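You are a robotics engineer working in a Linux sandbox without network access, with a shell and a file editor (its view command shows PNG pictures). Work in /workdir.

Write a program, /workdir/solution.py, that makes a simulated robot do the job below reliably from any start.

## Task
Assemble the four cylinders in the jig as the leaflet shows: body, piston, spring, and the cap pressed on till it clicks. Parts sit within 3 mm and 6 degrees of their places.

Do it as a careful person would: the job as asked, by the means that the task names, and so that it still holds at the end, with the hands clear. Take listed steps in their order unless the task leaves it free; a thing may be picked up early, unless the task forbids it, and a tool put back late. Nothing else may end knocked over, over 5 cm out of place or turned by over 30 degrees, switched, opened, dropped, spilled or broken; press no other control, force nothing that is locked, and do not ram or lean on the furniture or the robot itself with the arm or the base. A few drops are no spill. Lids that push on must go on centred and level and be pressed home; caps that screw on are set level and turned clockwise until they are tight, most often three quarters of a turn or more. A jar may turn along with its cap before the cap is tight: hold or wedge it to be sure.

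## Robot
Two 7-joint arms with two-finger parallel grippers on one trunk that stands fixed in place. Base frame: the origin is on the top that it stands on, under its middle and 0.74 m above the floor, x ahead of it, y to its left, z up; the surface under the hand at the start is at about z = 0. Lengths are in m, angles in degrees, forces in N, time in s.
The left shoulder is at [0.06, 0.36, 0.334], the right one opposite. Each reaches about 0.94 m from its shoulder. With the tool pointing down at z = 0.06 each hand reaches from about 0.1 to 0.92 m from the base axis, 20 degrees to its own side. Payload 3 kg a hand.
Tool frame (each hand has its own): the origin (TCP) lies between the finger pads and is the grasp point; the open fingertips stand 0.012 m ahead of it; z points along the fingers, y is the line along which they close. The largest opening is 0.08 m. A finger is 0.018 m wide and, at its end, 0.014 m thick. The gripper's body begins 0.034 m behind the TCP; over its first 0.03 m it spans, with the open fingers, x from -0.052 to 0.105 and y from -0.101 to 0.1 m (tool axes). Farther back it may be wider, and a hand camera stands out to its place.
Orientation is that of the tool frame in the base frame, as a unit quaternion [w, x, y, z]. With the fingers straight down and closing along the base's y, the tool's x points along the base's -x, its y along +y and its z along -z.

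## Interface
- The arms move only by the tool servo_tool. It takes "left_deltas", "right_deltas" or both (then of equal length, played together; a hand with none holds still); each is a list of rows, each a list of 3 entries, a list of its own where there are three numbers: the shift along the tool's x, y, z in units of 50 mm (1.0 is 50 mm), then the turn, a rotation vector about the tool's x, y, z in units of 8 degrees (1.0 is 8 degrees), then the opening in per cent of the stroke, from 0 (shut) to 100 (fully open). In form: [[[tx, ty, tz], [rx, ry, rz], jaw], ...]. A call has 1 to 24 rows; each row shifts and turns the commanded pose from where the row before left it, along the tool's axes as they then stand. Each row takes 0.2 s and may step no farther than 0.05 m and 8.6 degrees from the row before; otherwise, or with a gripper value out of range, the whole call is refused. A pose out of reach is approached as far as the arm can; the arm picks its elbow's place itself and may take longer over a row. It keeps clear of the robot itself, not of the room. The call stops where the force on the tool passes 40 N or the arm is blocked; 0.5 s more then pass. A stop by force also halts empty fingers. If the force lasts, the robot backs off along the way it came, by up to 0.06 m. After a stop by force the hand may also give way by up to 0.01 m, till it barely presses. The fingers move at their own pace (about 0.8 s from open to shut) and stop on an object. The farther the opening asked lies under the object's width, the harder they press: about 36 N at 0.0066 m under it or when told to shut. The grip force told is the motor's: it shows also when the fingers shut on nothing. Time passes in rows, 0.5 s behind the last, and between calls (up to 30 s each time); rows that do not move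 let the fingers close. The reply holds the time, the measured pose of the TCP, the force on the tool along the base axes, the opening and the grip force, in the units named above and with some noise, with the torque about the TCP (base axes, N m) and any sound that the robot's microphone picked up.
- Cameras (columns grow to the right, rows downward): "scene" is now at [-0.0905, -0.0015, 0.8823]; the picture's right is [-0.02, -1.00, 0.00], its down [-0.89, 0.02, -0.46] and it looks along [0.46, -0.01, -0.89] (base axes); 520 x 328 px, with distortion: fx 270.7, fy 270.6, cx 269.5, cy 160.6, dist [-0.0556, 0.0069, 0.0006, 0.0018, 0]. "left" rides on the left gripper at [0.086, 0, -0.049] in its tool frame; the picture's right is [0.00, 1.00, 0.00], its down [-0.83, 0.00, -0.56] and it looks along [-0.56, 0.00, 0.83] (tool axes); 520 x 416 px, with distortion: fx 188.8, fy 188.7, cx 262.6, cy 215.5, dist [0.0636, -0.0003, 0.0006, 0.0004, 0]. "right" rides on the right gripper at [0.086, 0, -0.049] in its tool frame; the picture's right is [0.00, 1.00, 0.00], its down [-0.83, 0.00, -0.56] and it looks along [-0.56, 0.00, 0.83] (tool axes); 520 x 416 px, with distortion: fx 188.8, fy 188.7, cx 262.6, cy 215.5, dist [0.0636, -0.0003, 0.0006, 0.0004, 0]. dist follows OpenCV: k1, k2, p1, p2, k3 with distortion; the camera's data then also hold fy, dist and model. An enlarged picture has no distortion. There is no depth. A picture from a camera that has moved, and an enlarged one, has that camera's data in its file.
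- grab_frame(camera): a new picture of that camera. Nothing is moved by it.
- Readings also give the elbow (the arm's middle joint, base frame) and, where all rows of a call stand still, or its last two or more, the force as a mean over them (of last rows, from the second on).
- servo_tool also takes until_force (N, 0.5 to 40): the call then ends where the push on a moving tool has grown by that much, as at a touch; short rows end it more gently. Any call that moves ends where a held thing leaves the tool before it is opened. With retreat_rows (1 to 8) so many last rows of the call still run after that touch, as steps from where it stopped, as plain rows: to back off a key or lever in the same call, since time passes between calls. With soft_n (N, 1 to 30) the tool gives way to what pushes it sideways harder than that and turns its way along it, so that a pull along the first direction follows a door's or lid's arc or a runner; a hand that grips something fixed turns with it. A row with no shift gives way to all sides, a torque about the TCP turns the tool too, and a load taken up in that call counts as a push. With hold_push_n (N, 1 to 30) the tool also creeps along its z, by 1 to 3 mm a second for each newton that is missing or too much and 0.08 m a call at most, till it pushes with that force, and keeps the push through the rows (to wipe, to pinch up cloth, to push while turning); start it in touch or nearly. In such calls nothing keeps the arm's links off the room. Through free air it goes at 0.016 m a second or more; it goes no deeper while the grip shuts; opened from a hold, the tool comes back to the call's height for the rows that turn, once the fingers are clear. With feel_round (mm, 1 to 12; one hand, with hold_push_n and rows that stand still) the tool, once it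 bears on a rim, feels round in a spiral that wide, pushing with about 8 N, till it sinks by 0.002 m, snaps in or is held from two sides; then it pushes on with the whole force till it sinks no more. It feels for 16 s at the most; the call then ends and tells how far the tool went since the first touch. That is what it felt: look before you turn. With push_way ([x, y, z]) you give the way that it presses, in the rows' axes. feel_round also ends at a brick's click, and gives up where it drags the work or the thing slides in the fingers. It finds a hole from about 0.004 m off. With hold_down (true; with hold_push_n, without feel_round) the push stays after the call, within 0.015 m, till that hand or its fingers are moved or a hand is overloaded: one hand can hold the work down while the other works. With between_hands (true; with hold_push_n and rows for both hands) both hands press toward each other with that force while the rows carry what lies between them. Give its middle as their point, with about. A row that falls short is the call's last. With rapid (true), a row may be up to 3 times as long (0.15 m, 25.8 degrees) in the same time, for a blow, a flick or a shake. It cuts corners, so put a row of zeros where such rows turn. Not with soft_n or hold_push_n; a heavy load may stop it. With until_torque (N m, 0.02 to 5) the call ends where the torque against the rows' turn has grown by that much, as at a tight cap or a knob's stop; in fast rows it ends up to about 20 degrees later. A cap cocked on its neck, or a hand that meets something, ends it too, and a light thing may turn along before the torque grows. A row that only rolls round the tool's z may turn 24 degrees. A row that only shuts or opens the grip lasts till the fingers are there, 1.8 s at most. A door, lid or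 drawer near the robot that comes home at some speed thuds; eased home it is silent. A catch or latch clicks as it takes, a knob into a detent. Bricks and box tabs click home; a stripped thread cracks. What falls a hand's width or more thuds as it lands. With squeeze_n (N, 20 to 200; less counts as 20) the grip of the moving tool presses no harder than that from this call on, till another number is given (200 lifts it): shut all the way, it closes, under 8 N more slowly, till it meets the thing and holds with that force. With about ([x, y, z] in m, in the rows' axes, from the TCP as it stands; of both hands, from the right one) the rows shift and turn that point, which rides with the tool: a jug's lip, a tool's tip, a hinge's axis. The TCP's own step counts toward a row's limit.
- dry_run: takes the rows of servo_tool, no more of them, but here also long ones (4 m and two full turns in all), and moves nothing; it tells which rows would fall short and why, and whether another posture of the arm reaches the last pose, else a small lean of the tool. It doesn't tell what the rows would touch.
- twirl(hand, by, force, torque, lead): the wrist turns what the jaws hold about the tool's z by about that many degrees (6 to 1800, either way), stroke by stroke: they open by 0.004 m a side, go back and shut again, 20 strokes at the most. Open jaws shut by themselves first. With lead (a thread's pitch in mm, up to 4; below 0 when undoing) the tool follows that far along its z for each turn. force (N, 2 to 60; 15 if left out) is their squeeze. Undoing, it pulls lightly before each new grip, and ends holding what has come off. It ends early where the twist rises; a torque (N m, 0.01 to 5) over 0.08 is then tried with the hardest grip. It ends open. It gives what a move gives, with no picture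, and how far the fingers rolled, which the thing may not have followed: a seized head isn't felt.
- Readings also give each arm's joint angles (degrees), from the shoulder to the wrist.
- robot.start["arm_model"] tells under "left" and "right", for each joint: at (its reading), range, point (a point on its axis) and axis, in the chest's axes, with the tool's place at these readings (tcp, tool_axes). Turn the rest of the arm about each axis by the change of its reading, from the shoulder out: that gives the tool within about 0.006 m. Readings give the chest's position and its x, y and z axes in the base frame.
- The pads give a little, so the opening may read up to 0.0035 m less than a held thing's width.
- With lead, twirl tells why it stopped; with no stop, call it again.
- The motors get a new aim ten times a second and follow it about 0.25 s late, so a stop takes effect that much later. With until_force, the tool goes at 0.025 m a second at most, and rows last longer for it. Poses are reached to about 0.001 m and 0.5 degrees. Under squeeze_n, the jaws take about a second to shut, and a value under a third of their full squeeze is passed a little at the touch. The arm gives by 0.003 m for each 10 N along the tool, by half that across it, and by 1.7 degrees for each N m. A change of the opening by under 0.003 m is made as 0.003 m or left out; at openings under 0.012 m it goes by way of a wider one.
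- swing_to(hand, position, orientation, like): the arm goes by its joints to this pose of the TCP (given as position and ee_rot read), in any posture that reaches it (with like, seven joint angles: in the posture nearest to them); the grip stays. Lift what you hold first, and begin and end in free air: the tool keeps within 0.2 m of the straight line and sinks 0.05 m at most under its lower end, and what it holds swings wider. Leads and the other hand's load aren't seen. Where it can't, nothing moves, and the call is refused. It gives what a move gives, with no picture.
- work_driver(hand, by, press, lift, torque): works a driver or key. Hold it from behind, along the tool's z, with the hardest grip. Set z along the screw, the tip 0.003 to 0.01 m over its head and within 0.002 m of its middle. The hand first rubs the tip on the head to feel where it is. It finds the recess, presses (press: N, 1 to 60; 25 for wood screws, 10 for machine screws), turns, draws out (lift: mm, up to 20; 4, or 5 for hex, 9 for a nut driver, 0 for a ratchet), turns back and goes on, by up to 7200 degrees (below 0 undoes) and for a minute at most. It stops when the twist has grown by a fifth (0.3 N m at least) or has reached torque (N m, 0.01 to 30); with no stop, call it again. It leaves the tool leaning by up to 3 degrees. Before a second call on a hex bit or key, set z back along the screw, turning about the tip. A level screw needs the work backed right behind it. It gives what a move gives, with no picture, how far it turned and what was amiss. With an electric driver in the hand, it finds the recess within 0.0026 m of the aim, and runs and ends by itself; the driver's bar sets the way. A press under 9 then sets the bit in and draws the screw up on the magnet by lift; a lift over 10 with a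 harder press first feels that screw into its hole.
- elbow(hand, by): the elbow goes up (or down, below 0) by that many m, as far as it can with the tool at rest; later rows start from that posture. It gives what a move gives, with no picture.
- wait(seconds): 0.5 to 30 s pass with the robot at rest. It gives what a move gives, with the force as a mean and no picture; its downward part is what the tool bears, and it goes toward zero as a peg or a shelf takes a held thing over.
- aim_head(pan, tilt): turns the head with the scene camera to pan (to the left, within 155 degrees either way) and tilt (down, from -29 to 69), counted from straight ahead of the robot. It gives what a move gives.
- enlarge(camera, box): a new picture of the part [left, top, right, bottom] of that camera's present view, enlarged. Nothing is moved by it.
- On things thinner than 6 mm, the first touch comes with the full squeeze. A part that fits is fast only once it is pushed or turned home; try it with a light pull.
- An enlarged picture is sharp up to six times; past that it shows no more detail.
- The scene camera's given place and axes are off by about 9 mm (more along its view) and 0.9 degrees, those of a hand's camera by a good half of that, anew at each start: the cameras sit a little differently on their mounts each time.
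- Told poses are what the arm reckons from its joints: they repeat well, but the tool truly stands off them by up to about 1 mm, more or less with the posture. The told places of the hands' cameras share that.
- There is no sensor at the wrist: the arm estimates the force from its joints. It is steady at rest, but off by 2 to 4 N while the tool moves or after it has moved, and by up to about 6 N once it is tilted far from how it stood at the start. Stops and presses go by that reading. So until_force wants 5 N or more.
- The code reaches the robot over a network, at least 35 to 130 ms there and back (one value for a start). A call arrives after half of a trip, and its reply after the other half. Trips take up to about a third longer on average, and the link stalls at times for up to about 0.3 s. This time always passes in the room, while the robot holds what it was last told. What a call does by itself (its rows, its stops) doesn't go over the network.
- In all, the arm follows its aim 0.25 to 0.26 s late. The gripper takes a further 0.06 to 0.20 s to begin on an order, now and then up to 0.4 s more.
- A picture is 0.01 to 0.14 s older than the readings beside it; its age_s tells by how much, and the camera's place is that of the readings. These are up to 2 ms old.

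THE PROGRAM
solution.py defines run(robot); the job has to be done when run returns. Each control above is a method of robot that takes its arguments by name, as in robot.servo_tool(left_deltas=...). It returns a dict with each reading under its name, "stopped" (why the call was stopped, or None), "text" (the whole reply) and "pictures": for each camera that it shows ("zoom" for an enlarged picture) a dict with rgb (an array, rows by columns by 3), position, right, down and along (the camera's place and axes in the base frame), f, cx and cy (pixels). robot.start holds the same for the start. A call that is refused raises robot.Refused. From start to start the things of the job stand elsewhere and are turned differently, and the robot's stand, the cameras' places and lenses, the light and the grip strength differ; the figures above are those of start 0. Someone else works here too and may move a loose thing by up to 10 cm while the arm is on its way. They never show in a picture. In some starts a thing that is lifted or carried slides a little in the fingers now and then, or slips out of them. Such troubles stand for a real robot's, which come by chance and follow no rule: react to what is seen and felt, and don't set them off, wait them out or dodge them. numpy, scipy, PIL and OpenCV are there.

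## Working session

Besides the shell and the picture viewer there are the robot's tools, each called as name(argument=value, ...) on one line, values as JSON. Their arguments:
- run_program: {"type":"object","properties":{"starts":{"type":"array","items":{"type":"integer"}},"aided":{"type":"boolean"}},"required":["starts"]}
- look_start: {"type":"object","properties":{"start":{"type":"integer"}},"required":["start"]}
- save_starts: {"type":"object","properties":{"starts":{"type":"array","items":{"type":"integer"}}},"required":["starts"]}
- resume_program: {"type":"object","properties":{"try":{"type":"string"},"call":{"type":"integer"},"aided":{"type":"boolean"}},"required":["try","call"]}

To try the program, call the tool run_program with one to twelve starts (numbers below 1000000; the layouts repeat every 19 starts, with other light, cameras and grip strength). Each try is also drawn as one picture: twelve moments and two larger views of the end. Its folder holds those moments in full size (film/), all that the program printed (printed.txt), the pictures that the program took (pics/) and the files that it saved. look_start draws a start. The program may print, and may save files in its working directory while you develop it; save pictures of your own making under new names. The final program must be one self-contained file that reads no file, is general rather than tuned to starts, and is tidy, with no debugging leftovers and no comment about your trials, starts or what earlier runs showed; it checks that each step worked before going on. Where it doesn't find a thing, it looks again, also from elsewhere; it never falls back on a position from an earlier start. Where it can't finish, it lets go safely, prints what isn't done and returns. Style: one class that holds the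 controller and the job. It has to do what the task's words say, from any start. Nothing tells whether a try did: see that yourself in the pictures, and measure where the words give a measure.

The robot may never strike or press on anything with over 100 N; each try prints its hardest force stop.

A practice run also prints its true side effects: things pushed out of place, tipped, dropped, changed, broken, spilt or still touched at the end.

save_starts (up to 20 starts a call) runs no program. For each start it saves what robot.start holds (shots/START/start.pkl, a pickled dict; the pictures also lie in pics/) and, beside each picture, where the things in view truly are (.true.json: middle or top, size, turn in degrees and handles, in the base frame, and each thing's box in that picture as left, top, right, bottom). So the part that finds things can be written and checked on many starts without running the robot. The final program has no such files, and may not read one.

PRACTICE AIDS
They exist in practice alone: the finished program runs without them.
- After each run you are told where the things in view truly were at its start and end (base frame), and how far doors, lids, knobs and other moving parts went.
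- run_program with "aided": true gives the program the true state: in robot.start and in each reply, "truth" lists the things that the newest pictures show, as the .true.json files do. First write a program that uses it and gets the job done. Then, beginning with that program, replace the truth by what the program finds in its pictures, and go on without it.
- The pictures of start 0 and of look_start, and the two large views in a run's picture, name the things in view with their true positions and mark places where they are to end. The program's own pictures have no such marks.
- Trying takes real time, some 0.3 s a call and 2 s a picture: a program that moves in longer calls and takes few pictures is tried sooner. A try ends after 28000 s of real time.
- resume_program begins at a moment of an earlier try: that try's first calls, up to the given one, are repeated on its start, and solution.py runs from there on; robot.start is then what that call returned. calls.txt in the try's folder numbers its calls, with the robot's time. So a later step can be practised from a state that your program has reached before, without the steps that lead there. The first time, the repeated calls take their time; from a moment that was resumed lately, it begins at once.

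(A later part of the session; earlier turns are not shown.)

```bash
cd /workdir && cat src/20_motion.py src/30_travel.py src/40_calib.py
```

```text
class Assembler:
    """Holds the controller for both arms and the job."""

    def __init__(self, robot):
        self.robot = robot
        self.state = robot.start
        self.jaw = {hand: 100.0 for hand in HANDS}
        self.mount = {camera: np.zeros(6) for camera in HANDS + ("scene",)}
        self.jig = {}
        self.held = dict.fromkeys(HANDS)
        self.hand_skin = np.vstack([box_skin(low, high, 0.008) for low, high in HAND_BOXES])
        self.bench = self.heights = np.full(MAP_SHAPE, 0.18, np.float32)
        self.parts, self.doubted, self.failed_grasps = [], [], []
        self.last_seen, self.search_stands = None, list(SEARCH_STANDS)
        self.seats, self.wanted, self.stacks = [], [], []
        self.clicked, self.pressed = set(), set()
        self.lens = {camera: make_view(robot.start["pictures"][camera]) for camera in self.mount}
        self.arm = {}
        for hand in HANDS:
            model, chest = robot.start["arm_model"][hand], np.array(robot.start["chest position"])
            self.arm[hand] = SimpleNamespace(
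                at=np.radians(model["at"]), range=np.radians(model["range"]), axes=unit(np.array(model["axis"])),
                points=np.array(model["point"]) + chest, tcp=np.array(model["tcp"]) + chest,
                tool=Rotation.from_matrix(np.array(model["tool_axes"]).T).as_matrix())

    # ---------------------------------------------------------------- kinematics

    def pose(self, hand):
        w, x, y, z = self.state[f"{hand}_ee_rot"]
        return np.array(self.state[f"{hand}_position"], float), Rotation.from_quat([x, y, z, w]).as_matrix()

    def joints(self, hand):
        return np.radians(self.state[f"{hand}_joint angles"])

    def shoulder(self, hand):
        return self.arm[hand].points[0]

    def outward(self, hand, point):
        """The level vector from a hand's shoulder to a point."""
        return (np.asarray(point) - self.shoulder(hand)) * [1, 1, 0]

    def chain(self, hand, joints):
        """The tool's place and axes, and each joint's point and axis, at these joint angles."""
        arm = self.arm[hand]
        turn, shift, points, axes = np.eye(3), np.zeros(3), [], []
        for point, axis, angle in zip(arm.points, arm.axes, joints - arm.at):
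            points.append(turn @ point + shift)
            axes.append(turn @ axis)
            step = turned(axes[-1] * angle)
            turn, shift = step @ turn, step @ (shift - points[-1]) + points[-1]
        return turn @ arm.tcp + shift, turn @ arm.tool, np.array(points), np.array(axes)

    def overrun(self, hand, joints, room):
        low, high = self.arm[hand].range.T
        return joints - np.clip(joints, low + room, high - room)

    def solve(self, hand, place, axes, joints):
        """The joint angles nearest to the given ones for a tool pose, or None."""
        for _ in range(20):
            tcp, tool, points, spins = self.chain(hand, joints)
            error = np.r_[place - tcp, 0.3 * tool @ turn_between(tool, axes)]
            if np.linalg.norm(error) < 5e-4:
                return joints
            slope = np.vstack([np.cross(spins, tcp - points).T, 0.3 * spins.T])
            joints = joints + np.linalg.solve(slope.T @ slope + 2e-5 * np.eye(7), slope.T @ error)
        return None

    def strain(self, hand, joints):
        """How awkward postures are: near joint ends, with the elbow swung out or the wrist flipped."""
        over = self.overrun(hand, joints, JOINT_ROOM) / JOINT_ROOM
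        strain = 4 * np.sum(over ** 2, -1) + 1.5 * joints[..., 2] ** 2 + 0.1 * joints[..., 4] ** 2
        return np.where(self.overrun(hand, joints, JOINT_LEAST_ROOM).any(-1), np.inf, strain)

    def postures(self, hand, place, axes):
        """The easiest posture of each kind for a tool pose, as (strain, joints), from a scan of the last joint."""
        tcp, _, points, spins = self.chain(hand, np.zeros(7))
        upper, fore, wrist_to_tcp = points[3] - points[0], points[4] - points[3], tcp - points[4]
        signs = np.round(spins.sum(1))
        q7 = np.tile(np.arange(*self.arm[hand].range[6], 0.03), 2) * signs[6]
        sixth = Rotation.from_matrix(axes) * Rotation.from_euler("z", -q7[:, None])
        back = sixth.inv().apply(points[0] - place + sixth.apply(wrist_to_tcp))
        bend = (np.sum(back ** 2, 1) - upper @ upper - fore @ fore) / (2 * np.linalg.norm(upper) * np.linalg.norm(fore))
        q4 = np.arctan2(upper[0], upper[2]) - np.arctan2(fore[0], fore[2]) + np.arccos(np.clip(bend, -1, 1))
        fourth_back = -Rotation.from_euler("y", -q4[:, None]).apply(upper) - fore
        sine = -back[:, 1] / fourth_back[:, 0]
        q5 = np.arcsin(np.clip(sine, -1, 1))
        q5 = np.where(np.arange(len(q5)) < len(q5) // 2, q5, wrapped(np.pi - q5))
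        q6 = wrapped(np.arctan2(fourth_back[:, 0] * np.cos(q5), fourth_back[:, 2]) - np.arctan2(back[:, 0], back[:, 2]))
        third = (sixth * Rotation.from_euler("YZY", -np.c_[q6, q5, q4])).as_matrix()
        q3 = np.arctan(-third[:, 2, 1] / (third[:, 2, 0] + 1e-12))
        second = third @ Rotation.from_euler("z", -q3[:, None]).as_matrix()
        q1, q2 = np.arctan2(-second[:, 0, 1], second[:, 1, 1]), np.arctan2(-second[:, 2, 0], second[:, 2, 2])
        joints = np.c_[q1, q2, q3, q4, q5, q6, q7] * signs
        strain = np.where((abs(bend) < 0.97) & (abs(sine) < 1), self.strain(hand, joints), np.inf)
        kinds = np.digitize(joints[:, 4], np.radians([-70, 70]))
        best = [np.argmin(np.where(kinds == kind, strain, np.inf)) for kind in np.unique(kinds[np.isfinite(strain)])]
        return [(float(strain[k]), joints[k]) for k in sorted(best, key=lambda k: strain[k])]

    def follow(self, hand, joints, poses, room=0.7 * JOINT_LEAST_ROOM):
        """The postures along straight tool moves through these poses, or None where a joint runs out."""
        start, path = self.chain(hand, joints)[:2], [joints]
        allowed = abs(self.overrun(hand, joints, room))
        for end in poses:
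            for place, axes in between(start, end, 0.04, 15):
                joints = self.solve(hand, place, axes, joints)
                if joints is None or (abs(self.overrun(hand, joints, room)) > allowed).any():
                    return None
                path.append(joints)
            start = end
        return path

    def easiest(self, options, like=None):
        """Poses, given as (cost, hand, place, axes), each with a posture, in the order of cost and strain together."""
        order = itertools.count()
        queue = sorted((cost, next(order), hand, place, axes, None) for cost, hand, place, axes in options)
        while queue:
            cost, _, hand, place, axes, joints = heapq.heappop(queue)
            if joints is not None:
                yield hand, place, axes, joints
                continue
            for strain, joints in self.postures(hand, place, axes):
                change = abs(joints - (self.joints(hand) if like is None else like))
                total = cost + strain + 0.1 * change.max() + 0.3 * change[4]
                heapq.heappush(queue, (total, next(order), hand, place, axes, joints))

    # ---------------------------------------------------------------- motion

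    def rows(self, hand, poses, step):
        rows, last = [], self.pose(hand)
        for end in poses:
            for place, axes in between(last, end, step, 8):
                shift, turn = last[1].T @ (place - last[0]), np.degrees(turn_between(last[1], axes))
                rows.append([(shift / 0.05).tolist(), (turn / 8).tolist(), self.jaw[hand]])
                last = (place, axes)
        return rows

    def take_reply(self, hand, reply):
        """Keeps a move's readings, with any click or loss that it tells of; tells whether the move ran to its end."""
        self.state = reply
        if re.search("heard.*(snap|click)", reply["text"]):
            self.clicked |= {k for k, seat in enumerate(self.seats) if len(self.stacks[k]) >= 3
                             and np.linalg.norm((seat.place - self.pose(hand)[0])[:2]) < 0.02}
        if "left the tool" in str(reply["stopped"]):
            self.last_seen = self.pose(hand)[0]
        return not reply["stopped"] and "out of reach" not in reply["text"]

    def servo(self, hand, rows, **options):
        """Plays rows; tells whether they all ran."""
        return all(self.take_reply(hand, self.robot.servo_tool(**{f"{hand}_deltas": rows[first:first + 24]}, **options))
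                   for first in range(0, len(rows), 24))

    def glide(self, hand, place, axes=None, step=0.03, **options):
        axes = self.pose(hand)[1] if axes is None else axes
        return self.servo(hand, self.rows(hand, [(np.asarray(place, float), axes)], step), **options)

    def swing(self, hand, place, axes, joints):
        x, y, z, w = Rotation.from_matrix(axes).as_quat()
        try:
            reply = self.robot.swing_to(hand=hand, position=[float(v) for v in place],
                                        orientation=[w, x, y, z], like=np.degrees(joints).tolist())
        except self.robot.Refused:
            return False
        return self.take_reply(hand, reply)

    def stay(self, hand, **options):
        return self.servo(hand, [[[0, 0, 0], [0, 0, 0], self.jaw[hand]]] * 3, **options)

    def set_jaw(self, hand, opening, **options):
        self.jaw[hand] = float(np.clip(opening / STROKE, 0, 1) * 100)
        self.stay(hand, **options)

    # ---------------------------------------------------------------- travel

    def tool_room(self, place, axes, skin):
        """How far points of the tool stay over the things on the bench and off the arms' feet."""
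        points = place + skin @ axes.T
        room = np.min(points[:, 2] - self.heights[map_cells(points)])
        low = points[points[:, 2] < 0.45, :2]
        for hand in HANDS:
            room = min(room, 2 * (np.linalg.norm(low - self.shoulder(hand)[:2], axis=1).min(initial=1) - FOOT_RADIUS))
        return room

    def arm_room(self, hand, joints):
        """How far the elbow, forearm and wrist stay off the bench, the walls and the other arm's foot."""
        points, spins = self.chain(hand, joints)[2:]
        elbow, wrist = points[3], points[4]
        middles = np.array([elbow - 0.04 * spins[3], elbow + 0.04 * spins[3], (elbow + wrist) / 2,
                            wrist - 0.04 * spins[5], wrist + 0.04 * spins[5], points[6]])
        skin = (middles[:, None] + 0.07 * unit(box_skin(-np.ones(3), np.ones(3), 1.0))).reshape(-1, 3)
        foot = self.shoulder(HANDS[1 - HANDS.index(hand)])[:2]
        return min(np.min(skin[:, 2] - self.heights[map_cells(skin)]),
                   np.linalg.norm(skin[:, :2] - foot, axis=1).min() - FOOT_RADIUS)

    def is_clear(self, hand, path, margin):
        load = [skin_of(self.held[hand])[::7]] if self.held[hand] else []
        skin = np.vstack([self.hand_skin, finger_skin(self.state[f"{hand}_opening"])] + load)
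        return all(self.tool_room(*self.chain(hand, joints)[:2], skin) > margin and self.arm_room(hand, joints) > 0
                   for joints in path)

    def gate(self, place, height, radius):
        """A place raised to a height and pushed out to a distance from the nearest arm's foot."""
        outward = min((self.outward(hand, place) for hand in HANDS), key=np.linalg.norm)
        return place + UP * max(height - place[2], 0) + unit(outward) * max(radius - np.linalg.norm(outward), 0)

    def lane(self, hand, joints, height, radius, strict=True):
        """Poses that lead from a posture up and out to its gate, and the posture there; None if there is no way."""
        place, axes = self.chain(hand, joints)[:2]
        for radius, knee in itertools.product(np.unique(np.maximum(radius, (0, 0.28, 0.32, 0.37, 0.42))), (0.045, 0.02, 0.0)):
            poses = [(self.gate(place, min(height, place[2] + knee), 0), axes), (self.gate(place, height, radius), axes)]
            path = self.follow(hand, joints, poses, 0.7 * JOINT_LEAST_ROOM * strict)
            if path and (not strict or self.is_clear(hand, path[1:], 0.0) and self.strain(hand, path[-1]) < 4):
                return poses, path[-1]
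        return None

    def route(self, hand, joints):
        """A clear way to a posture: poses to leave by, the posture to swing to (or None), poses to end by."""
        now, goal = self.joints(hand), self.chain(hand, joints)[:2]

        def suits(poses, margin):
            path = self.follow(hand, now, poses)
            fits = path and self.strain(hand, path[-1]) < self.strain(hand, joints) + 0.5
            return fits and abs(path[-1] - joints).max() < 0.6 and self.is_clear(hand, path[1:-1], margin)

        if abs(now - joints).max() < 1.0 and suits([goal], 0.008):
            return [goal], None, []
        for height, radius in ((0.11, 0), (0.15, 0), (0.15, 0.26), (0.22, 0.26), (0.3, 0.32), (0.36, 0.37)):
            out = self.lane(hand, now, height, radius) or self.lane(hand, now, height, radius, strict=False)
            back = self.lane(hand, joints, height, radius)
            if out is None or back is None:
                continue
            sweep = np.linspace(out[1], back[1], 2 + int(abs(back[1] - out[1]).max() / 0.12))
            if not self.is_clear(hand, sweep[1:-1], 0.015):
                continue
            across, ending = [self.chain(hand, step)[:2] for step in sweep[1:-1]], back[0][::-1] + [goal]
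            if abs(back[1] - out[1]).max() < 1.8 and suits(out[0] + across + ending, 0.0):
                return out[0] + across + ending, None, []
            if height > 0.12:
                return out[0], back[1], ending
        return None

    def travel(self, hand, place, axes, joints):
        """Takes the tool to a pose in that posture, over whatever stands between."""
        for _ in range(3):
            route = self.route(hand, joints)
            if route is not None:
                leaving, posture, ending = route
                (ending or leaving)[-1] = (place, axes)
                if self.run_through(hand, leaving) and posture is not None and self.swing(hand, *ending[0], posture):
                    self.run_through(hand, ending)
            elif self.is_parked(hand):
                return False
            else:
                self.withdraw(hand)
            if np.linalg.norm(self.pose(hand)[0] - place) < 0.004 and abs(self.joints(hand) - joints).max() < 0.8:
                return True
        return False

    def run_through(self, hand, poses):
        return self.servo(hand, self.rows(hand, poses, 0.04))

    def withdraw(self, hand):
        """Gets out of a tight spot: up, out over everything, and from there to the parked posture."""
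        place, axes = self.pose(hand)
        self.run_through(hand, [(place + UP * 0.04, axes), (self.gate(place + UP * 0.04, 0.36, 0.38), axes)])
        if self.pose(hand)[0][2] > 0.2:
            self.swing(hand, *self.chain(hand, PARKED)[:2], PARKED)

    def go_to_best(self, options, margin=0.01, like=None):
        """Goes to the easiest of some poses that is clear."""
        clear = (choice for choice in self.easiest(options, like) if self.is_clear(choice[0], [choice[3]], margin))
        return any(self.travel(*choice) for choice in itertools.islice(clear, 5))

    def is_parked(self, hand):
        return abs(self.joints(hand) - PARKED).max() < 0.3

    def park(self, hand):
        """Raises an arm over its own foot, out of the other's way and the head camera's."""
        if not self.is_parked(hand) and not self.travel(hand, *self.chain(hand, PARKED)[:2], PARKED):
            raise RuntimeError(f"the {hand} arm could not be raised out of the way")

    def take_turn(self, hand):
        self.park(HANDS[1 - HANDS.index(hand)])

    # ---------------------------------------------------------------- cameras

    def frame(self, camera):
        self.lens[camera] = make_view(self.robot.grab_frame(camera=camera)["pictures"][camera], self.mount[camera])
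        return self.lens[camera]

    def lens_at(self, hand, place, axes):
        """The model of a hand's camera with the tool at this pose."""
        lens = SimpleNamespace(**vars(self.lens[hand]))
        lens.told_place, lens.told_axes = place + axes @ CAMERA_ON_TOOL, axes @ CAMERA_AXES
        return remount(lens, self.mount[hand])

    def enlarge(self, hand, points):
        """An enlarged picture of these points from where the hand is."""
        box = box_around(self.lens_at(hand, *self.pose(hand)), points)
        reply = self.robot.enlarge(camera=hand, box=[int(round(v)) for v in box])
        return make_view(reply["pictures"]["zoom"], self.mount[hand])

    def look_down(self, hand, point, height, yaw, like=None):
        """Brings a hand's camera over a point, or as nearly so as the arm and the things around allow."""
        outward = azimuth(self.outward(hand, point))
        slants = [np.zeros(3), 0.8 * heading(outward)]
        slants += [slant * heading(outward + way) for slant in (0.2, 0.45) for way in range(0, 360, 90)]
        options = []
        for turn, tilt, slant, more in itertools.product((0, -45, 45, -100, 100, 180), (8, 22, 36), slants, (0, 0.05, 0.11)):
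            axes, eye = tool_axes(yaw + turn, tilt), point + (UP + slant) * (height + more)
            place, sight = eye - axes @ CAMERA_ON_TOOL, np.linspace(point + UP * 0.04, eye, 30)
            column, row = project(self.lens_at(hand, place, axes), point) / self.lens[hand].rgb.shape[1::-1]
            hidden = np.mean(sight[:, 2] < self.bench[map_cells(sight)] - 0.015)
            if 0.17 < row < 0.6:
                cost = abs(turn) / 60 + tilt / 60 + 5 * np.linalg.norm(slant) + 8 * more + abs(column - 0.5) + 12 * hidden
                options.append((cost, hand, place, axes))
        return self.go_to_best(options, 0.015, like)

    def find_jig(self):
        """The jig's rough pose by the head camera; the head turns if the jig isn't in view."""
        for pan in (None, 0, -25, 25):
            if pan is not None:
                self.state = self.robot.aim_head(pan=pan, tilt=60)
            score, jig = match_strip(self.frame("scene"), (0.1, -0.5), (0.6, 0.5), np.radians(np.arange(-30, 31, 3)), 0.003)
            if score > 0.12:
                return jig
        raise RuntimeError("the jig was not found")

    def calibrate(self, hand, rough):
        """Finds a hand camera's true mount, and the jig as that arm reckons, from views of the label strip."""
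        side = 1 if hand == "right" else -1
        views = []
        for roll, tilt, distance, shift in CALIBRATION_STANDS:
            aim = on_jig(rough, [shift[0], side * shift[1], 0])
            outward = self.outward(hand, aim)
            lean = turned(np.cross(UP, unit(outward)) * np.clip((0.36 - np.linalg.norm(outward)) * 4, 0, 0.6))
            axes = lean @ tool_axes(azimuth(outward) + side * roll, tilt)
            if self.go_to_best([(more * 20, hand, aim - (distance + more) * axes[:, 2], axes) for more in (0, 0.03)]):
                views.append(self.frame(hand))
        self.mount[hand], self.jig[hand] = fit_mount(views, rough)
        return views
```

```bash
cd /workdir && cat src/50_search.py src/60_handle.py src/70_job.py
```

```text
    # ---------------------------------------------------------------- finding the parts

    def update_map(self, more=()):
        self.heights = with_things(self.bench, [*self.parts, *sum(self.stacks, []), *more])

    def scan(self, hand, spots, height=0.35):
        """Enlarged views of squares of the bench, each with the whole picture from the same stand."""
        self.take_turn(hand)
        self.set_jaw(hand, STROKE)
        tiles = []
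        for spot in spots:
            if self.look_down(hand, spot, height, 0):
                whole, reach = self.frame(hand), 0.34 * height
                tiles.append(self.enlarge(hand, spot + box_skin((-reach, -reach, 0), np.array([reach, reach, 0.01]), 1)))
                tiles[-1].spot, tiles[-1].reach, tiles[-1].whole = spot, reach, whole
        return tiles

    def scan_half(self, hand, shift=0.0, height=0.35):
        """Scans that side of the station on which an arm stands."""
        side = 1 if hand == "left" else -1
        spots = [on_jig(self.jig[hand], [ahead + shift, side * (aside + shift), -STRIP_HEIGHT])
                 for k, aside in enumerate((0.06, 0.19, 0.32, 0.44)) for ahead in (-0.07, 0.08, 0.23)[::(-1) ** k]]
        return self.scan(hand, spots, height)

    def survey(self):
        """Finds the jig, calibrates both hand cameras on it, maps the bench and lists the parts."""
        for hand in HANDS:
            self.park(hand)
        rough = self.find_jig()
        self.heights = fenced(guessed_heights(rough), rough)
        self.bench = np.zeros(MAP_SHAPE, np.float32)
        tiles, hues, labels = [], [], []
        for hand in HANDS:
            self.take_turn(hand)
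            labels += self.calibrate(hand, rough)
            half = self.scan_half(hand)
            hues += [bench_hue([tile.whole for tile in half], self.jig[hand])] * len(half)
            tiles += half
        jig = np.mean([self.jig[hand] for hand in HANDS], 0)
        self.bench = fenced(survey_heights([tile.whole for tile in tiles], hues), jig)
        for label in label_middles():
            colour = colour_at(labels, on_jig(jig, [label]))
            piston = "silver piston" if colour == "black" else "black piston"
            self.wanted.append([f"{colour} body", piston, "spring", "cap"])
            self.seats.append(make_thing("seat", on_jig(jig, label + [SEAT_BEHIND_STRIP, 0, 0])))
            self.stacks.append([])
        for name in PARTS:
            self.note_parts(tiles, name)

    def missing(self, name):
        """How many parts of a kind are neither in the jig nor known on the bench."""
        return sum(self.wanted, []).count(name) - sum(thing.name == name for thing in self.parts + sum(self.stacks, []))

    def is_open(self, thing):
        """Whether a part could be here, with what is known to stand about and what close looks have not borne out."""
        low = ndimage.minimum(self.bench[map_cells(middle_of(thing) + 0.015 * spokes(UP, heading(0), 8))]) < 0.06
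        others = self.parts + sum(self.stacks, [])
        doubts = sum(other.name == thing.name and gap(thing, other) < 0.008 for other in self.doubted)
        return low and doubts < 3 and all(gap(thing, other) > 0.4 * (thing.width + other.width) + 0.004 for other in others)

    def note_parts(self, tiles, name):
        """Adds the missing parts of a kind that these views show, standing ones first."""
        for tilt in (0,) + PARTS[name][5]:
            if self.missing(name) > 0:
                for _, thing in find_parts(tiles, name, tilt, self.is_open)[:self.missing(name)]:
                    if name == "spring":
                        thing.place += UP * (self.floor_at(middle_of(thing)) - lowest(thing))
                    self.parts.append(thing)
        self.update_map()

    def floor_at(self, point):
        """The height of the bench, or of the tray, under a point."""
        return min(self.bench[map_cells(point + 0.006 * spokes(UP, heading(0), 8))].min(), TRAY_FLOOR)

    def search_near(self, hand, name, point):
        """Looks for a missing part around a point, in widening rounds."""
        for offsets in ([(-0.05, 0), (0.05, 0)], [(0.06, 0.1), (-0.06, 0.1), (-0.06, -0.1), (0.06, -0.1)]):
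            if self.missing(name) > 0:
                self.note_parts(self.scan(hand, [np.append(point[:2] + offset, 0) for offset in offsets]), name)

    def search_all(self):
        """Looks for missing parts all over the station, from other stands than before."""
        shift, height = self.search_stands.pop(0)
        for hand in HANDS:
            if any(self.missing(name) > 0 for name in PARTS):
                tiles = self.scan_half(hand, shift, height)
                for name in PARTS:
                    self.note_parts(tiles, name)

    def measure(self, hand, things, reach, yaw, like=None):
        """Things as they stand now, from a close view straight down; None if they aren't seen within reach."""
        first = things[0]
        if not self.look_down(hand, middle_of(first), 0.16, yaw, like):
            return None
        view = self.enlarge(hand, middle_of(first) + (0.025 + reach) * box_skin(-np.ones(3), np.ones(3), 2) * [1, 1, 0.3])
        guesses = [first] if stands(first) else [moved([first], 0, UP * turn)[0] for turn in np.radians(np.arange(-30, 31, 6))]
        for score, seen in sightings(view, guesses, reach, 0.0005)[:1]:
            if first.name == "spring":
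                return [seen] if score > 0.45 else None
            things = [seen] + moved(things, seen.place - first.place)[1:]
            things = refine([view], things, np.delete(free_ways(first), 2, 0))
            if scorer([view], things, 0.0004)()[0] > 0.4:
                return things
        return None

    # ---------------------------------------------------------------- handling

    def crowding(self, place, axes, fingers):
        """A cost for how far the fingers reach into what stands about, and for how near the hand comes to it."""
        points = place + fingers @ axes.T
        into = np.clip(self.heights[map_cells(points)] - points[:, 2], 0, 0.02)
        return 500 * into.max() + 3000 * into.mean() + 400 * max(0.006 - self.tool_room(place, axes, self.hand_skin), 0)

    def plan(self, options, opening, most_strain=np.inf):
        """The best of some poses (cost, hand, place, axes) low over the bench, as (hand, place, axes, joints), or None."""
        fingers = finger_skin(opening)
        options = [(cost + self.crowding(place, axes, fingers) + 0.6 * self.is_parked(hand), hand, place, axes)
                   for cost, hand, place, axes in options]
        for choice in itertools.islice(self.easiest(options), 200):
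            hand, joints = choice[0], choice[3]
            if self.strain(hand, joints) < most_strain and self.arm_room(hand, joints) > 0 and self.hover_over(*choice):
                return choice
        return None

    def hover_over(self, hand, place, axes, joints):
        """The lowest clear pose over this one from which there is a way up, as (place, axes, joints), or None."""
        for rise in (0.02, 0.035, 0.05, 0.07, 0.1, 0.14):
            path = self.follow(hand, joints, [(place + UP * rise, axes)])
            if path and self.is_clear(hand, path[-1:], 0.01) and self.lane(hand, path[-1], 0.15, 0):
                return place + UP * rise, axes, path[-1]
        return None

    def come_over(self, hand, place, axes, joints):
        hover = self.hover_over(hand, place, axes, joints)
        return hover is not None and self.travel(hand, *hover)

    def lower(self, hand, place, axes, stretch):
        """Goes down to a pose, feeling its way over the last stretch; returns by how much it stayed above."""
        if self.pose(hand)[0][2] < (place + stretch)[2] or self.glide(hand, place + stretch, axes, step=0.005, until_force=10):
            self.glide(hand, place, axes, step=0.00125, until_force=6)
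        return self.pose(hand)[0][2] - place[2]

    def rise(self, hand, by):
        self.glide(hand, self.pose(hand)[0] + UP * by, step=0.012)

    def holds(self, hand):
        held = self.held[hand]
        return held is not None and -0.004 < self.state[f"{hand}_opening"] - held.width < 0.002 + 0.005 * (held.name == "spring")

    def let_go(self, hand):
        self.set_jaw(hand, self.state[f"{hand}_opening"] + 0.012)
        self.held[hand] = None

    def seat_strain(self, hand, seat, tilt):
        """How awkward it is for a hand to work over a seat at this tilt; at worst it passes the part on."""
        place = self.seats[seat].place + UP * 0.06
        strains = [strain for yaw in range(0, 360, 30) for strain, _ in self.postures(hand, place, tool_axes(yaw, tilt))]
        return min(strains + [HANDOVER_STRAIN])

    def plan_grasp(self, thing, seat, hands):
        """The grasp that suits both the part's place and its seat; one like those that failed comes last."""
        onward = functools.cache(self.seat_strain)
        options = []
        for (cost, place, axes, held), hand in itertools.product(grasps(thing), hands):
            cost += onward(hand, seat, round(righting_tilt(held))) if lean_left(held) < MOST_LEAN else HANDOVER_STRAIN
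            cost += sum(1 + 2 * (np.trace(axes.T @ failed[2]) > 2.5) for failed in self.failed_grasps
                        if failed[0] == hand and np.linalg.norm(failed[1] - place) < 0.02)
            options.append((cost, hand, place, axes))
        choice = self.plan(options, thing.width + JAW_ROOM)
        if choice is None:
            raise RuntimeError(f"the hands can't get at a {thing.name}")
        return choice

    def pick(self, thing, seat):
        """Tries to take a part up, after a close look at it; returns the hand that tried."""
        self.parts, self.last_seen = [other for other in self.parts if other is not thing], thing.place
        self.update_map()
        choice = hand, _, axes, joints = self.plan_grasp(thing, seat, HANDS)
        self.update_map([thing])
        self.take_turn(hand)
        self.set_jaw(hand, thing.width + JAW_ROOM)
        seen = self.measure(hand, [thing], 0.012, azimuth(-axes[:, 0]), joints)
        if seen is None:
            self.doubted.append(thing)
        else:
            self.update_map()
            choice = self.plan_grasp(seen[0], seat, [hand])
            self.grip(seen[0], *choice)
        if not self.holds(hand):
            self.failed_grasps.append(choice)
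        return hand

    def grip(self, thing, hand, place, axes, joints):
        """Shuts the fingers on a part, if they get down beside it, and lifts it."""
        approach = -0.018 * axes[:, 2]
        if not self.come_over(hand, place + approach, axes, joints):
            return
        short = self.lower(hand, place, axes, approach)
        if self.state["stopped"]:
            self.rise(hand, 0.001)
        if short < 0.007:
            held = self.held[hand] = as_held(thing, *self.pose(hand))
            held.place[1] -= (held.place + held.axis * held.grip)[1]
            self.set_jaw(hand, 0, squeeze_n=30)
            if not self.holds(hand):
                self.let_go(hand)
        raised = self.pose(hand)[0] + UP * 0.014
        self.servo(hand, self.rows(hand, [(raised, axes), (raised - 0.025 * axes[:, 2], axes)], 0.01))

    def put_down(self, hand):
        """Sets the held part on bare bench that both hands reach, as nearly upright as can be, and lists it there."""
        held, tilt = self.held[hand], righting_tilt(self.held[hand])
        room = ndimage.distance_transform_edt(self.heights < 0.001)[::12, ::12].ravel() * MAP_CELL
        spots = map_places()[::12, ::12].reshape(-1, 3)
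        costs = 5 * np.linalg.norm(spots - self.pose(hand)[0], axis=1) - 60 * np.minimum(room, 0.06) + 9 * (spots[:, 0] < 0.15)
        costs += sum(15 * np.maximum(abs(np.linalg.norm(self.outward(arm, spots), axis=1) - 0.56) - 0.18, 0) for arm in HANDS)
        options = []
        for spot, yaw in itertools.product(np.argsort(costs)[:25], range(0, 360, 30)):
            axes = tool_axes(yaw, tilt)
            height = max(0.001 - lowest(carried(held, np.zeros(3), axes)), tip_depth(tilt) + 0.0015, 0.02 * (tilt > 42))
            options.append((costs[spot] - costs.min(), hand, spots[spot] + UP * height, axes))
        choice = self.plan(options, held.width + JAW_ROOM)
        if choice is None or not self.come_over(*choice):
            raise RuntimeError(f"there is no room to set a {held.name} down")
        self.lower(*choice[:3], UP * 0.012)
        if self.holds(hand):
            thing = carried(held, *self.pose(hand))
            self.parts.append(resting(thing.name, middle_of(thing) * [1, 1, 0], 90 * (not stands(thing)), azimuth(thing.axis)))
        self.let_go(hand)
        self.rise(hand, 0.04)
        self.update_map()

    # ---------------------------------------------------------------- fitting

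    def rigid_stack(self, seat):
        """What shows a clean outline on a seat."""
        return [thing for thing in self.stacks[seat] if thing.name != "spring"] or [self.seats[seat]]

    def locate_seat(self, hand, seat, axes, joints):
        """Measures a seat with what stands on it, as this hand reckons; tells whether it was seen."""
        for turn in (0, 90):
            seen = self.measure(hand, self.rigid_stack(seat), 0.006, azimuth(-axes[:, 0]) + turn, joints)
            if seen is not None:
                for thing in [self.seats[seat]] + self.stacks[seat]:
                    thing.place[:2] = seen[0].place[:2]
                return True
        return False

    def line_up(self, hand, seat):
        """Looks how the held part now sits in the fingers; returns where over the seat its foot has to go.

        Across the fingers the part and the seat are taken from one picture, so that the camera's errors cancel.
        """
        place, axes = self.pose(hand)
        thing, below, across = carried(self.held[hand], place, axes), self.rigid_stack(seat), axes[:, 1]
        corners = 0.027 * box_skin(-np.ones(3), np.ones(3), 2)
        view = self.enlarge(hand, np.vstack([middle_of(thing) + corners, below[0].place + corners]))
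        fitted = fit_held(view, thing, place, across)
        view.screens = [fitted or thing]
        seen = refine([view], below, np.c_[[across, np.cross(across, UP)], np.zeros((2, 3))])
        if fitted is None or scorer([view], seen, 0.0004)()[0] < 0.35:
            return self.seats[seat].place
        self.held[hand] = in_tool(fitted, place, axes)
        return self.seats[seat].place + across * (across @ (seen[0].place - below[0].place))

    def upright_over(self, hand, spot, height, axes):
        """The tool pose, nearest to these axes, that holds its part upright with the foot at a height over a spot."""
        held = self.held[hand]
        axes = turned(np.cross(axes @ held.axis, UP)) @ axes
        return np.append(spot[:2], height) - axes @ held.place, axes

    def insert(self, hand, seat):
        """Lowers the held part into its place on a seat; tells whether it went in."""
        held, (entry, home) = self.held[hand], STEPS[len(self.stacks[seat])]
        poses = [self.upright_over(hand, self.seats[seat].place, home + 0.002, tool_axes(yaw, righting_tilt(held)))
                 for yaw in range(0, 360, 15)]
        choice = self.plan([(0, hand, *pose) for pose in poses], held.width + JAW_ROOM, HANDOVER_STRAIN)
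        if choice is None:
            return False
        axes, joints = choice[2:]
        if not self.locate_seat(hand, seat, axes, joints) or not self.holds(hand):
            return False
        if not self.come_over(hand, *self.upright_over(hand, self.seats[seat].place, entry - 0.015, axes), joints):
            return False
        depth, enough = home - 0.002 * (held.name != "spring"), (entry - home) / 2 + 0.0015
        for offset in [np.zeros(3), *0.0015 * spokes(UP, np.cross(axes[:, 1], UP), 6)[[0, 3, 1, 4, 2, 5]]]:
            if not self.holds(hand):
                return False
            place, axes = self.upright_over(hand, self.line_up(hand, seat) + offset, depth, axes)
            self.glide(hand, np.append(place[:2], self.pose(hand)[0][2]), axes)
            if self.lower(hand, place, axes, UP * (entry - home + 0.006)) > enough and "body" in held.name and self.holds(hand):
                self.stay(hand, hold_push_n=10, feel_round=4, push_way=(-UP @ axes).tolist())
            if self.pose(hand)[0][2] - place[2] < enough:
                return self.holds(hand)
            self.rise(hand, 0.008)
        self.rise(hand, 0.03)
        return False

    def leave_on(self, hand, seat):
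        """Lets an inserted part go, and counts it as fitted once it is seen in its place."""
        stack, name = self.stacks[seat], self.held[hand].name
        height = SPRING_AT_REST if name == "spring" else STEPS[len(stack)][1]
        thing = make_thing(name, np.append(self.seats[seat].place[:2], height))
        self.last_seen = thing.place
        self.let_go(hand)
        self.rise(hand, 0.04)
        self.update_map([thing])
        (place, axes), region = self.pose(hand), middle_of(thing) + 0.033 * box_skin(-np.ones(3), np.ones(3), 2)
        for turn in (0, 60, -60):
            there = not turn or self.go_to_best([(0, hand, place, turned(UP * np.radians(turn)) @ axes)])
            if there and is_seen_in_place(self.enlarge(hand, region), thing, stack[:2]):
                stack.append(thing)
                return

    def press(self, seat):
        """Presses a cap on with the fingertips on both sides of the rod, gently at first, till it clicks."""
        cap, above = self.stacks[seat][-1], UP * (self.stacks[seat][-1].height + 0.025)
        choice = self.plan([(0, hand, cap.place + above, tool_axes(yaw)) for hand in HANDS for yaw in range(0, 360, 15)], PRESS_OPENING)
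        if choice is None:
            return
        hand, _, axes, joints = choice
        self.take_turn(hand)
        self.set_jaw(hand, PRESS_OPENING)
        if not self.locate_seat(hand, seat, axes, joints) or not self.come_over(hand, cap.place + above, axes, joints):
            return
        if self.lower(hand, cap.place + above - UP * 0.016, axes, UP * 0.007) < 0.008:
            for _ in range(10):
                if self.state[f"{hand}_ft_force"][2] > (20 if seat in self.clicked else 31):
                    break
                self.glide(hand, self.pose(hand)[0] - UP * 0.0015)
            self.pressed |= self.clicked & {seat}
        self.rise(hand, 0.04)

    # ---------------------------------------------------------------- the job

    def add_part(self, seat):
        """One try at fetching the next part for a seat and fitting it."""
        name = self.wanted[seat][len(self.stacks[seat])]
        if self.search_stands and not any(thing.name == name for thing in self.parts):
            self.search_all()
        choices = [thing for thing in self.parts if thing.name == name]
        if not choices:
            return
        missing = self.missing(name)
        hand = self.pick(min(choices, key=lambda thing: gap(thing, self.seats[seat]) + (not stands(thing))), seat)
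        if self.holds(hand) and lean_left(self.held[hand]) < MOST_LEAN and self.insert(hand, seat):
            self.leave_on(hand, seat)
        elif self.holds(hand):
            self.put_down(hand)
        if self.missing(name) > missing:
            self.held[hand] = None
            self.search_near(hand, name, self.last_seen)

    def assemble(self):
        """All bodies, then all pistons, all springs and all caps, each cap pressed home at once."""
        for step, seat in itertools.product(range(4), range(4)):
            for _ in range(TRIES_PER_STEP):
                if len(self.stacks[seat]) == step:
                    self.add_part(seat)
                if len(self.stacks[seat]) == 4 and seat not in self.pressed:
                    self.press(seat)

    def finish(self):
        """Sets down what is still held, raises both arms and tells what is not done."""
        for hand in HANDS:
            try:
                if self.holds(hand):
                    self.put_down(hand)
                self.park(hand)
            except (RuntimeError, self.robot.Refused) as trouble:
                print(f"While clearing away: {trouble}.")
        if not self.stacks:
            print("Not done: no cylinder is assembled.")
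        for seat, stack in enumerate(self.stacks):
            if seat not in self.pressed:
                lacking = ", ".join(self.wanted[seat][len(stack):]) or "its cap's click"
                print(f"Not done: cylinder {seat + 1} from the left lacks {lacking}.")

    def work(self):
        try:
            self.survey()
            self.assemble()
        except (RuntimeError, self.robot.Refused) as trouble:
            print(f"Stopped: {trouble}.")
        self.finish()


def run(robot):
    Assembler(robot).work()
```

```bash
cd /workdir && cat build.sh tr.sh dev/log.py dev/trace.py rl.py kinsim.py; ls dev runs | tail -60
```

```text
#!/bin/bash
cd /workdir; cat src/*.py > core.py
if [ -n "$1" ]; then cat core.py dev/log.py dev/$1.py > solution.py; else cp core.py solution.py; fi
python3 -m py_compile solution.py
#!/bin/bash
# tr.sh run start from to
grep -v " plan\| lower\|leave_on\|servo_tool.*changed by" /workdir/runs/$(printf %03d $1)_start$2/trace.txt | awk -v a=$3 -v b=$4 '{match($0,/#[0-9]+/); n=substr($0,RSTART+1,RLENGTH-1)+0; if(n>=a&&n<=b)print}' | grep -v " pick\|line_up" | sed 's/cpu[0-9.]* //; s/ax\[0.0, 0.0, 1.0\]/UP/g; s/, q\[[^]]*\]//' | cut -c1-${5:-230}


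import copy, pickle, sys, time, traceback
np.set_printoptions(precision=4, suppress=True, linewidth=200)


class Logged:
    def __init__(self, robot):
        self._r = robot; self.start = robot.start; self.Refused = robot.Refused
        self.tag = ''; self.last = robot.start; self.n = 0; self.truth = []; self.out = open('log.pkl', 'wb'); self.verbose = False
        self.t0 = time.time(); self.pics = 0

    def note(self, **kw):
        pickle.dump(dict(note=True, n=self.n, **kw), self.out); self.out.flush()

    def __getattr__(self, name):
        def call(**kw):
            self.n += 1
            try:
                r = getattr(self._r, name)(**kw)
            except self.Refused as e:
                print(f'  #{self.n} {name} REFUSED {e}'); raise
            if name == 'dry_run':
                return r
            if r.get('truth') is not None and r.get('pictures'):
                self.truth = r['truth']
            if 'left_position' in r:
                self.last = r
                pickle.dump(dict(reply=True, n=self.n, what=name, state={a: b for a, b in r.items() if a not in ('pictures', 'arm_model', 'truth')}), self.out)
                extra = [l for l in r['text'].split('\n') if not l.startswith(('left', 'right', 'chest', 'head', 'time', 'truth', 'stops so far'))]
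                h = kw.get('hand') or ('left' if 'left_deltas' in kw else 'right')
                if r['stopped'] or extra or self.verbose:
                    print(f'  #{self.n} {name} t={r["time"]} {h} p={r[h+"_position"]} F={r[h+"_ft_force"]} op={r[h+"_opening"]}/{r[h+"_grip_force"]} q={np.round(r[h+"_joint angles"])} stop={str(r["stopped"])[:70]} {[e[:200] for e in extra if not e.startswith("stopped in row")]}')
            for k, p in (r.get('pictures') or {}).items():
                self.pics += 1
                p = dict(p); p['rgb'] = cv2.imencode('.png', np.asarray(p['rgb']))[1]
                pickle.dump(dict(n=self.n, tag=self.tag, cam=kw.get('camera'), box=kw.get('box'), pic=p, truth=r.get('truth'),
                                 state={a: b for a, b in self.last.items() if a not in ('pictures', 'text', 'arm_model', 'truth')}), self.out)
                self.out.flush()
            return r
        return call


NAMES={'black cylinder body':'black body','red cylinder body':'red body','silver cylinder body':'silver body','small silver piston':'silver piston','large black piston':'black piston','return spring':'spring','blue end cap':'cap'}
def short(x):
    if isinstance(x, SimpleNamespace) and hasattr(x, 'section'):
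        return f"<{x.name} {np.round(x.place*1e3,1).tolist()} ax{np.round(x.axis,2).tolist()}>"
    if isinstance(x, np.ndarray) and x.shape == (3, 3):
        return f"R(yaw {azimuth(np.cross(x[:,1],UP)):.0f} tilt {np.degrees(np.arcsin(x[2,0])):.0f})"
    if isinstance(x, np.ndarray) and x.shape == (7,): return 'q' + str(np.round(np.degrees(x)).astype(int).tolist())
    if isinstance(x, np.ndarray) and x.shape == (3,): return str(np.round(x * 1e3, 1).tolist())
    if isinstance(x, (list, tuple)): return '[' + (', '.join(map(short, x)) if len(x) < 6 else f'{len(x)} items') + ']'
    if isinstance(x, float): return f'{x:.4f}'
    return str(x)[:30]


def run(robot):
    R = Logged(robot); a = Assembler(R); depth = [0]
    def plain(x):
        if isinstance(x, SimpleNamespace): return x if hasattr(x, 'section') else None
        if isinstance(x, (list, tuple)): return [plain(y) for y in x] if len(x) < 20 else None
        return x if isinstance(x, (str, float, int, bool, np.ndarray, np.bool_)) else None
    def vs_truth(th):
        c = [t for t in R.truth if NAMES.get(t['name']) == th.name]
        if not c: return ''
        t = min(c, key=lambda t: np.linalg.norm(t['centre'] - middle_of(th)))
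        return f" | off truth {np.round((middle_of(th) - t['centre']) * 1e3, 1).tolist()} tilt {t['tilt']}"
    def wrap(name, quiet=False):
        f = getattr(a, name)
        def g(*args, **kw):
            tag, n0 = R.tag, R.n; R.tag = name; depth[0] += 1; t0 = time.process_time()
            given = copy.deepcopy(plain(list(args))); text = short(list(args)) if name not in ('plan', 'calibrate') else ''
            before = copy.deepcopy(a.held)
            try: out = f(*args, **kw)
            finally: depth[0] -= 1; R.tag = tag
            more = ''
            if name == 'measure' and out: more = vs_truth(out[0])
            if name in ('line_up', 'grip', 'pick'):
                h = out if name == 'pick' else args[0] if name == 'line_up' else args[1]
                more = f" held {short(a.held[h])} holds {a.holds(h)}" + (vs_truth(carried(a.held[h], *a.pose(h))) if a.held[h] and name == 'line_up' else '')
                if name == 'line_up': text = ''; more += f" was {short(before[h])} shift {short(out - a.seats[args[1]].place)}"
            if name == 'lower': text = ''; more = f" F={a.state[args[0] + '_ft_force']}"
            if name in ('add_part', 'press'): more = f" stacks {[len(s) for s in a.stacks]} clicked {sorted(a.clicked)}"
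            if name in ('search_near', 'search_all'): more = ' ' + ' '.join(short(t) for t in a.parts if name == 'search_all' or t.name == args[1])
            if name == 'calibrate': R.note(hand=args[0], mount=a.mount[args[0]], jig=a.jig[args[0]])
            if name == 'survey':
                R.note(bench=a.bench.astype(np.float16), parts=a.parts); print('wanted', [w[0] for w in a.wanted], 'missing', {n: a.missing(n) for n in PARTS if a.missing(n)})
            R.note(call=name, n0=n0, args=given, out=plain(out), held=before, stacks=copy.deepcopy(a.stacks), seats=copy.deepcopy(a.seats), parts=copy.deepcopy(a.parts))
            if not quiet or not out:
                print('  ' * depth[0] + f"#{n0}-{R.n} t={R.last['time']:.0f} cpu{time.process_time() - t0:.1f} {name}{text} -> {short(out) if name != 'calibrate' else len(out)}{more}", flush=True)
            if name in EVENTS and (name != 'measure' or not out) or name == 'insert' and not out:
                events.append(f"{name}@{n0}")
            return out
        setattr(a, name, g)
    events = []; EVENTS = 'search_near search_all measure put_down withdraw'.split()
    for name in 'survey calibrate search_near search_all measure plan lower pick grip line_up put_down insert leave_on press add_part withdraw'.split(): wrap(name)
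    for name in 'travel look_down come_over scan'.split(): wrap(name, True)
    out = open('trace.txt', 'w'); real = sys.stdout; sys.stdout = out
    try:
        a.work()
    except Exception:
        traceback.print_exc(file=out); traceback.print_exc(file=real)
    finally:
        sys.stdout = real; out.close()
    print(*[l for l in open('trace.txt') if l.startswith(('Not done', 'Stopped', 'While'))], end='')
    print('stacks', [len(s) for s in a.stacks], 'pressed', sorted(a.pressed), 'calls', R.n, 'pics', R.pics, 'time', R.last['time'], *events)
from t12 import *
import core,glob,os
exec(open('/workdir/dev/trace.py').read().split('def run')[0])
def run_dir(r,s): return f'/workdir/runs/{r:03d}_start{s}'
def calls(L,name): return [l for l in L if l.get('call')==name]
def pics(L,c,tag=None):
    M={l['hand']:l['mount'] for l in L if l.get('note') and 'mount' in l}; out=[]
    for l in L:
        if 'pic' in l and c['n0']<l['n']<=c['n'] and (tag is None or l['tag']==tag):
            v=make_view(l['pic'],M.get(l['cam'],np.zeros(6))); v.l=l; out.append(v)
    return out
def tool(l,h):
    w,x,y,z=l['state'][h+'_ee_rot']; return np.array(l['state'][h+'_position']),Rotation.from_quat([x,y,z,w]).as_matrix()
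def draw(v,things,s=1):
    im=bgr(v,s); p,_=outline(things,v.place)
    for u in project(v,p): cv2.circle(im,tuple(np.int32(np.rint(((u+0.5)*s-0.5)*16))),8,(0,0,255),-1,cv2.LINE_AA,4)
    return im
def nearest(l,th):
    c=[t for t in l['truth'] or [] if NAMES.get(t['name'])==th.name]
    return min(c,key=lambda t:np.linalg.norm(t['centre']-middle_of(th))) if c else None
class Fake:
    class Refused(Exception): pass
    def __init__(s,k): s.start=pickle.load(open(f'/workdir/shots/{k%19}/start.pkl','rb'))
# offline planning test: kinematics only, vision stubbed with the truth
from rl import *
import core, copy
LAY=pickle.load(open('cache/layouts.pkl','rb'))
class Kin(Fake):
    def bind(s,a):
        s.a=a; s.q={h:PARKED.copy() for h in HANDS}; s.op={h:0.08 for h in HANDS}; s.n=0; s.bad=[]; s.minroom=1; s.swings=0; s.maxq4=0; s.snap=False
    def reply(s,text=''):
        r={'stopped':None,'text':text}
        for h in HANDS:
            p,R=s.a.chain(h,s.q[h])[:2]; x,y,z,w=Rotation.from_matrix(R).as_quat()
            r.update({h+'_position':p,h+'_ee_rot':[w,x,y,z],h+'_joint angles':np.degrees(s.q[h]),h+'_opening':s.op[h],h+'_ft_force':[0,0,25 if s.snap else 0]})
        return r
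    def servo_tool(s,**kw):
        s.n+=1; h='left' if 'left_deltas' in kw else 'right'; p,R=s.a.chain(h,s.q[h])[:2]; text=''
        for sh,tu,jaw in kw[h+'_deltas']:
            assert np.linalg.norm(sh)<=1.0001 and np.linalg.norm(tu)*8<=8.6
            p=p+R@np.array(sh)*0.05; R=R@turned(np.radians(np.array(tu)*8))
            q=s.a.solve(h,p,R,s.q[h])
            if q is None or s.a.overrun(h,q,0).any(): s.bad.append('reach'); return s.reply('out of reach')
            s.q[h]=q; s.maxq4=max(s.maxq4,np.degrees(q[3]))
            s.op[h]=jaw*0.0008 if jaw else (s.a.held[h].width-0.001 if s.a.held[h] else 0)
        s.snap=abs(s.op[h]-PRESS_OPENING)<1e-4 and p[2]<0.06
        return s.reply('heard: snap' if s.snap else '')
    def swing_to(s,hand,position,orientation,like):
        s.n+=1; s.swings+=1; w,x,y,z=orientation
        s.q[hand]=s.a.solve(hand,np.array(position),Rotation.from_quat([x,y,z,w]).as_matrix(),np.radians(like)); return s.reply()
class Blind(Assembler):
    def measure(self,hand,things,reach,yaw,like=None):
        ok=self.look_down(hand,middle_of(things[0]),0.16,yaw,like)
        if not ok: self.ev.append('nolook:'+short(things[0])); return None
        lens=self.lens_at(hand,*self.pose(hand)); d=lens.place-middle_of(things[0]); sl=np.linalg.norm(d[:2])/d[2]
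        if sl>0.1: self.ev.append(f'slant{sl:.1f}:{things[0].name}')
        self.saved=things[0]; return things
    def line_up(self,hand,seat): return self.seats[seat].place
    def enlarge(self,*a): return None
    def search_near(self,hand,name,point): self.ev.append('search:'+name); self.parts.append(self.picked)
    def pick(self,thing,seat): self.picked=thing; return super().pick(thing,seat)
    def put_down(self,hand):
        n=self.held[hand].name; super().put_down(hand); self.ev.append('down:'+n+short(self.parts[-1].place)+('' if stands(self.parts[-1]) else 'LYING'))
    def withdraw(self,hand): self.ev.append('withdraw'); super().withdraw(hand)
    def lower(self,hand,place,axes,stretch):
        self.log.append((hand[0],round(np.degrees(np.arcsin(axes[2,0]))),round(float(self.strain(hand,self.joints(hand))),1))); return super().lower(hand,place,axes,stretch)
core.is_seen_in_place=lambda *a:True
def test(s,shift=(0,0)):
    J,bench,T=LAY[s]; R=Kin(s); a=Blind(R); R.bind(a); a.state=R.reply(); a.ev=[]; a.log=[]; d=np.r_[shift,0]
    jig=J['left']+np.r_[d,0]; a.jig={h:jig for h in HANDS}
    b=np.where(bench>1,0,bench); a.bench=fenced(np.roll(b,np.rint(np.array(shift)/MAP_CELL).astype(int),(0,1)),jig)
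    a.parts=[resting(NAMES[t['name']],d+np.array(t['centre'][:2]+[t['foot_top_z'][0] if t['tilt']<45 else t['centre'][2]-0.007]),t['tilt']*(t['tilt']>45),t['yaw']+90) for t in T]
    for th in a.parts:
        if th.name=='spring': th.place+=UP*(a.floor_at(middle_of(th))-lowest(th))
    for label,colour in zip(label_middles(),('black','red','silver','black')):
        a.wanted.append([colour+' body','silver piston' if colour=='black' else 'black piston','spring','cap']); a.stacks.append([]); a.seats.append(make_thing('seat',on_jig(jig,label+[SEAT_BEHIND_STRIP,0,0])))
    a.update_map(); t0=time.time()
    try: a.assemble()
    except RuntimeError as e: a.ev.append('STOP '+str(e))
    a.finish()
    print(s,shift,[len(x) for x in a.stacks],len(a.pressed),'calls',R.n,'swings',R.swings,'q4 %.0f'%R.maxq4,'maxstrain',max(l[2] for l in a.log),'tilts',sorted(l[1] for l in a.log if l[1]),R.bad,*a.ev,'%.0fs'%(time.time()-t0),flush=True)
    return a
if __name__=='__main__':
    shift=tuple(map(float,sys.argv[1].split(',')))
    for s in map(int,sys.argv[2:]): test(s,shift)
dev:
feel.py
log.py
manip1.py
survey1.py
survey2.py
trace.py

runs:
002_start1
003_start0
004_start0
005_start0
006_start0
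007_start0
008_start0
009_start0
010_start0
010_start2
011_start0
011_start1
011_start2
011_start3
012_start1
012_start9
013_start0
013_start1
013_start2
013_start3
013_start4
013_start5
013_start6
013_start7
013_start8
013_start9
014_start10
014_start11
014_start12
014_start13
014_start14
014_start15
014_start16
014_start17
014_start18
015_start0
016_start0
016_start2
016_start3
016_start7
017_start7
018_start7
019_start0
020_start0
020_start2
020_start5
020_start8
```

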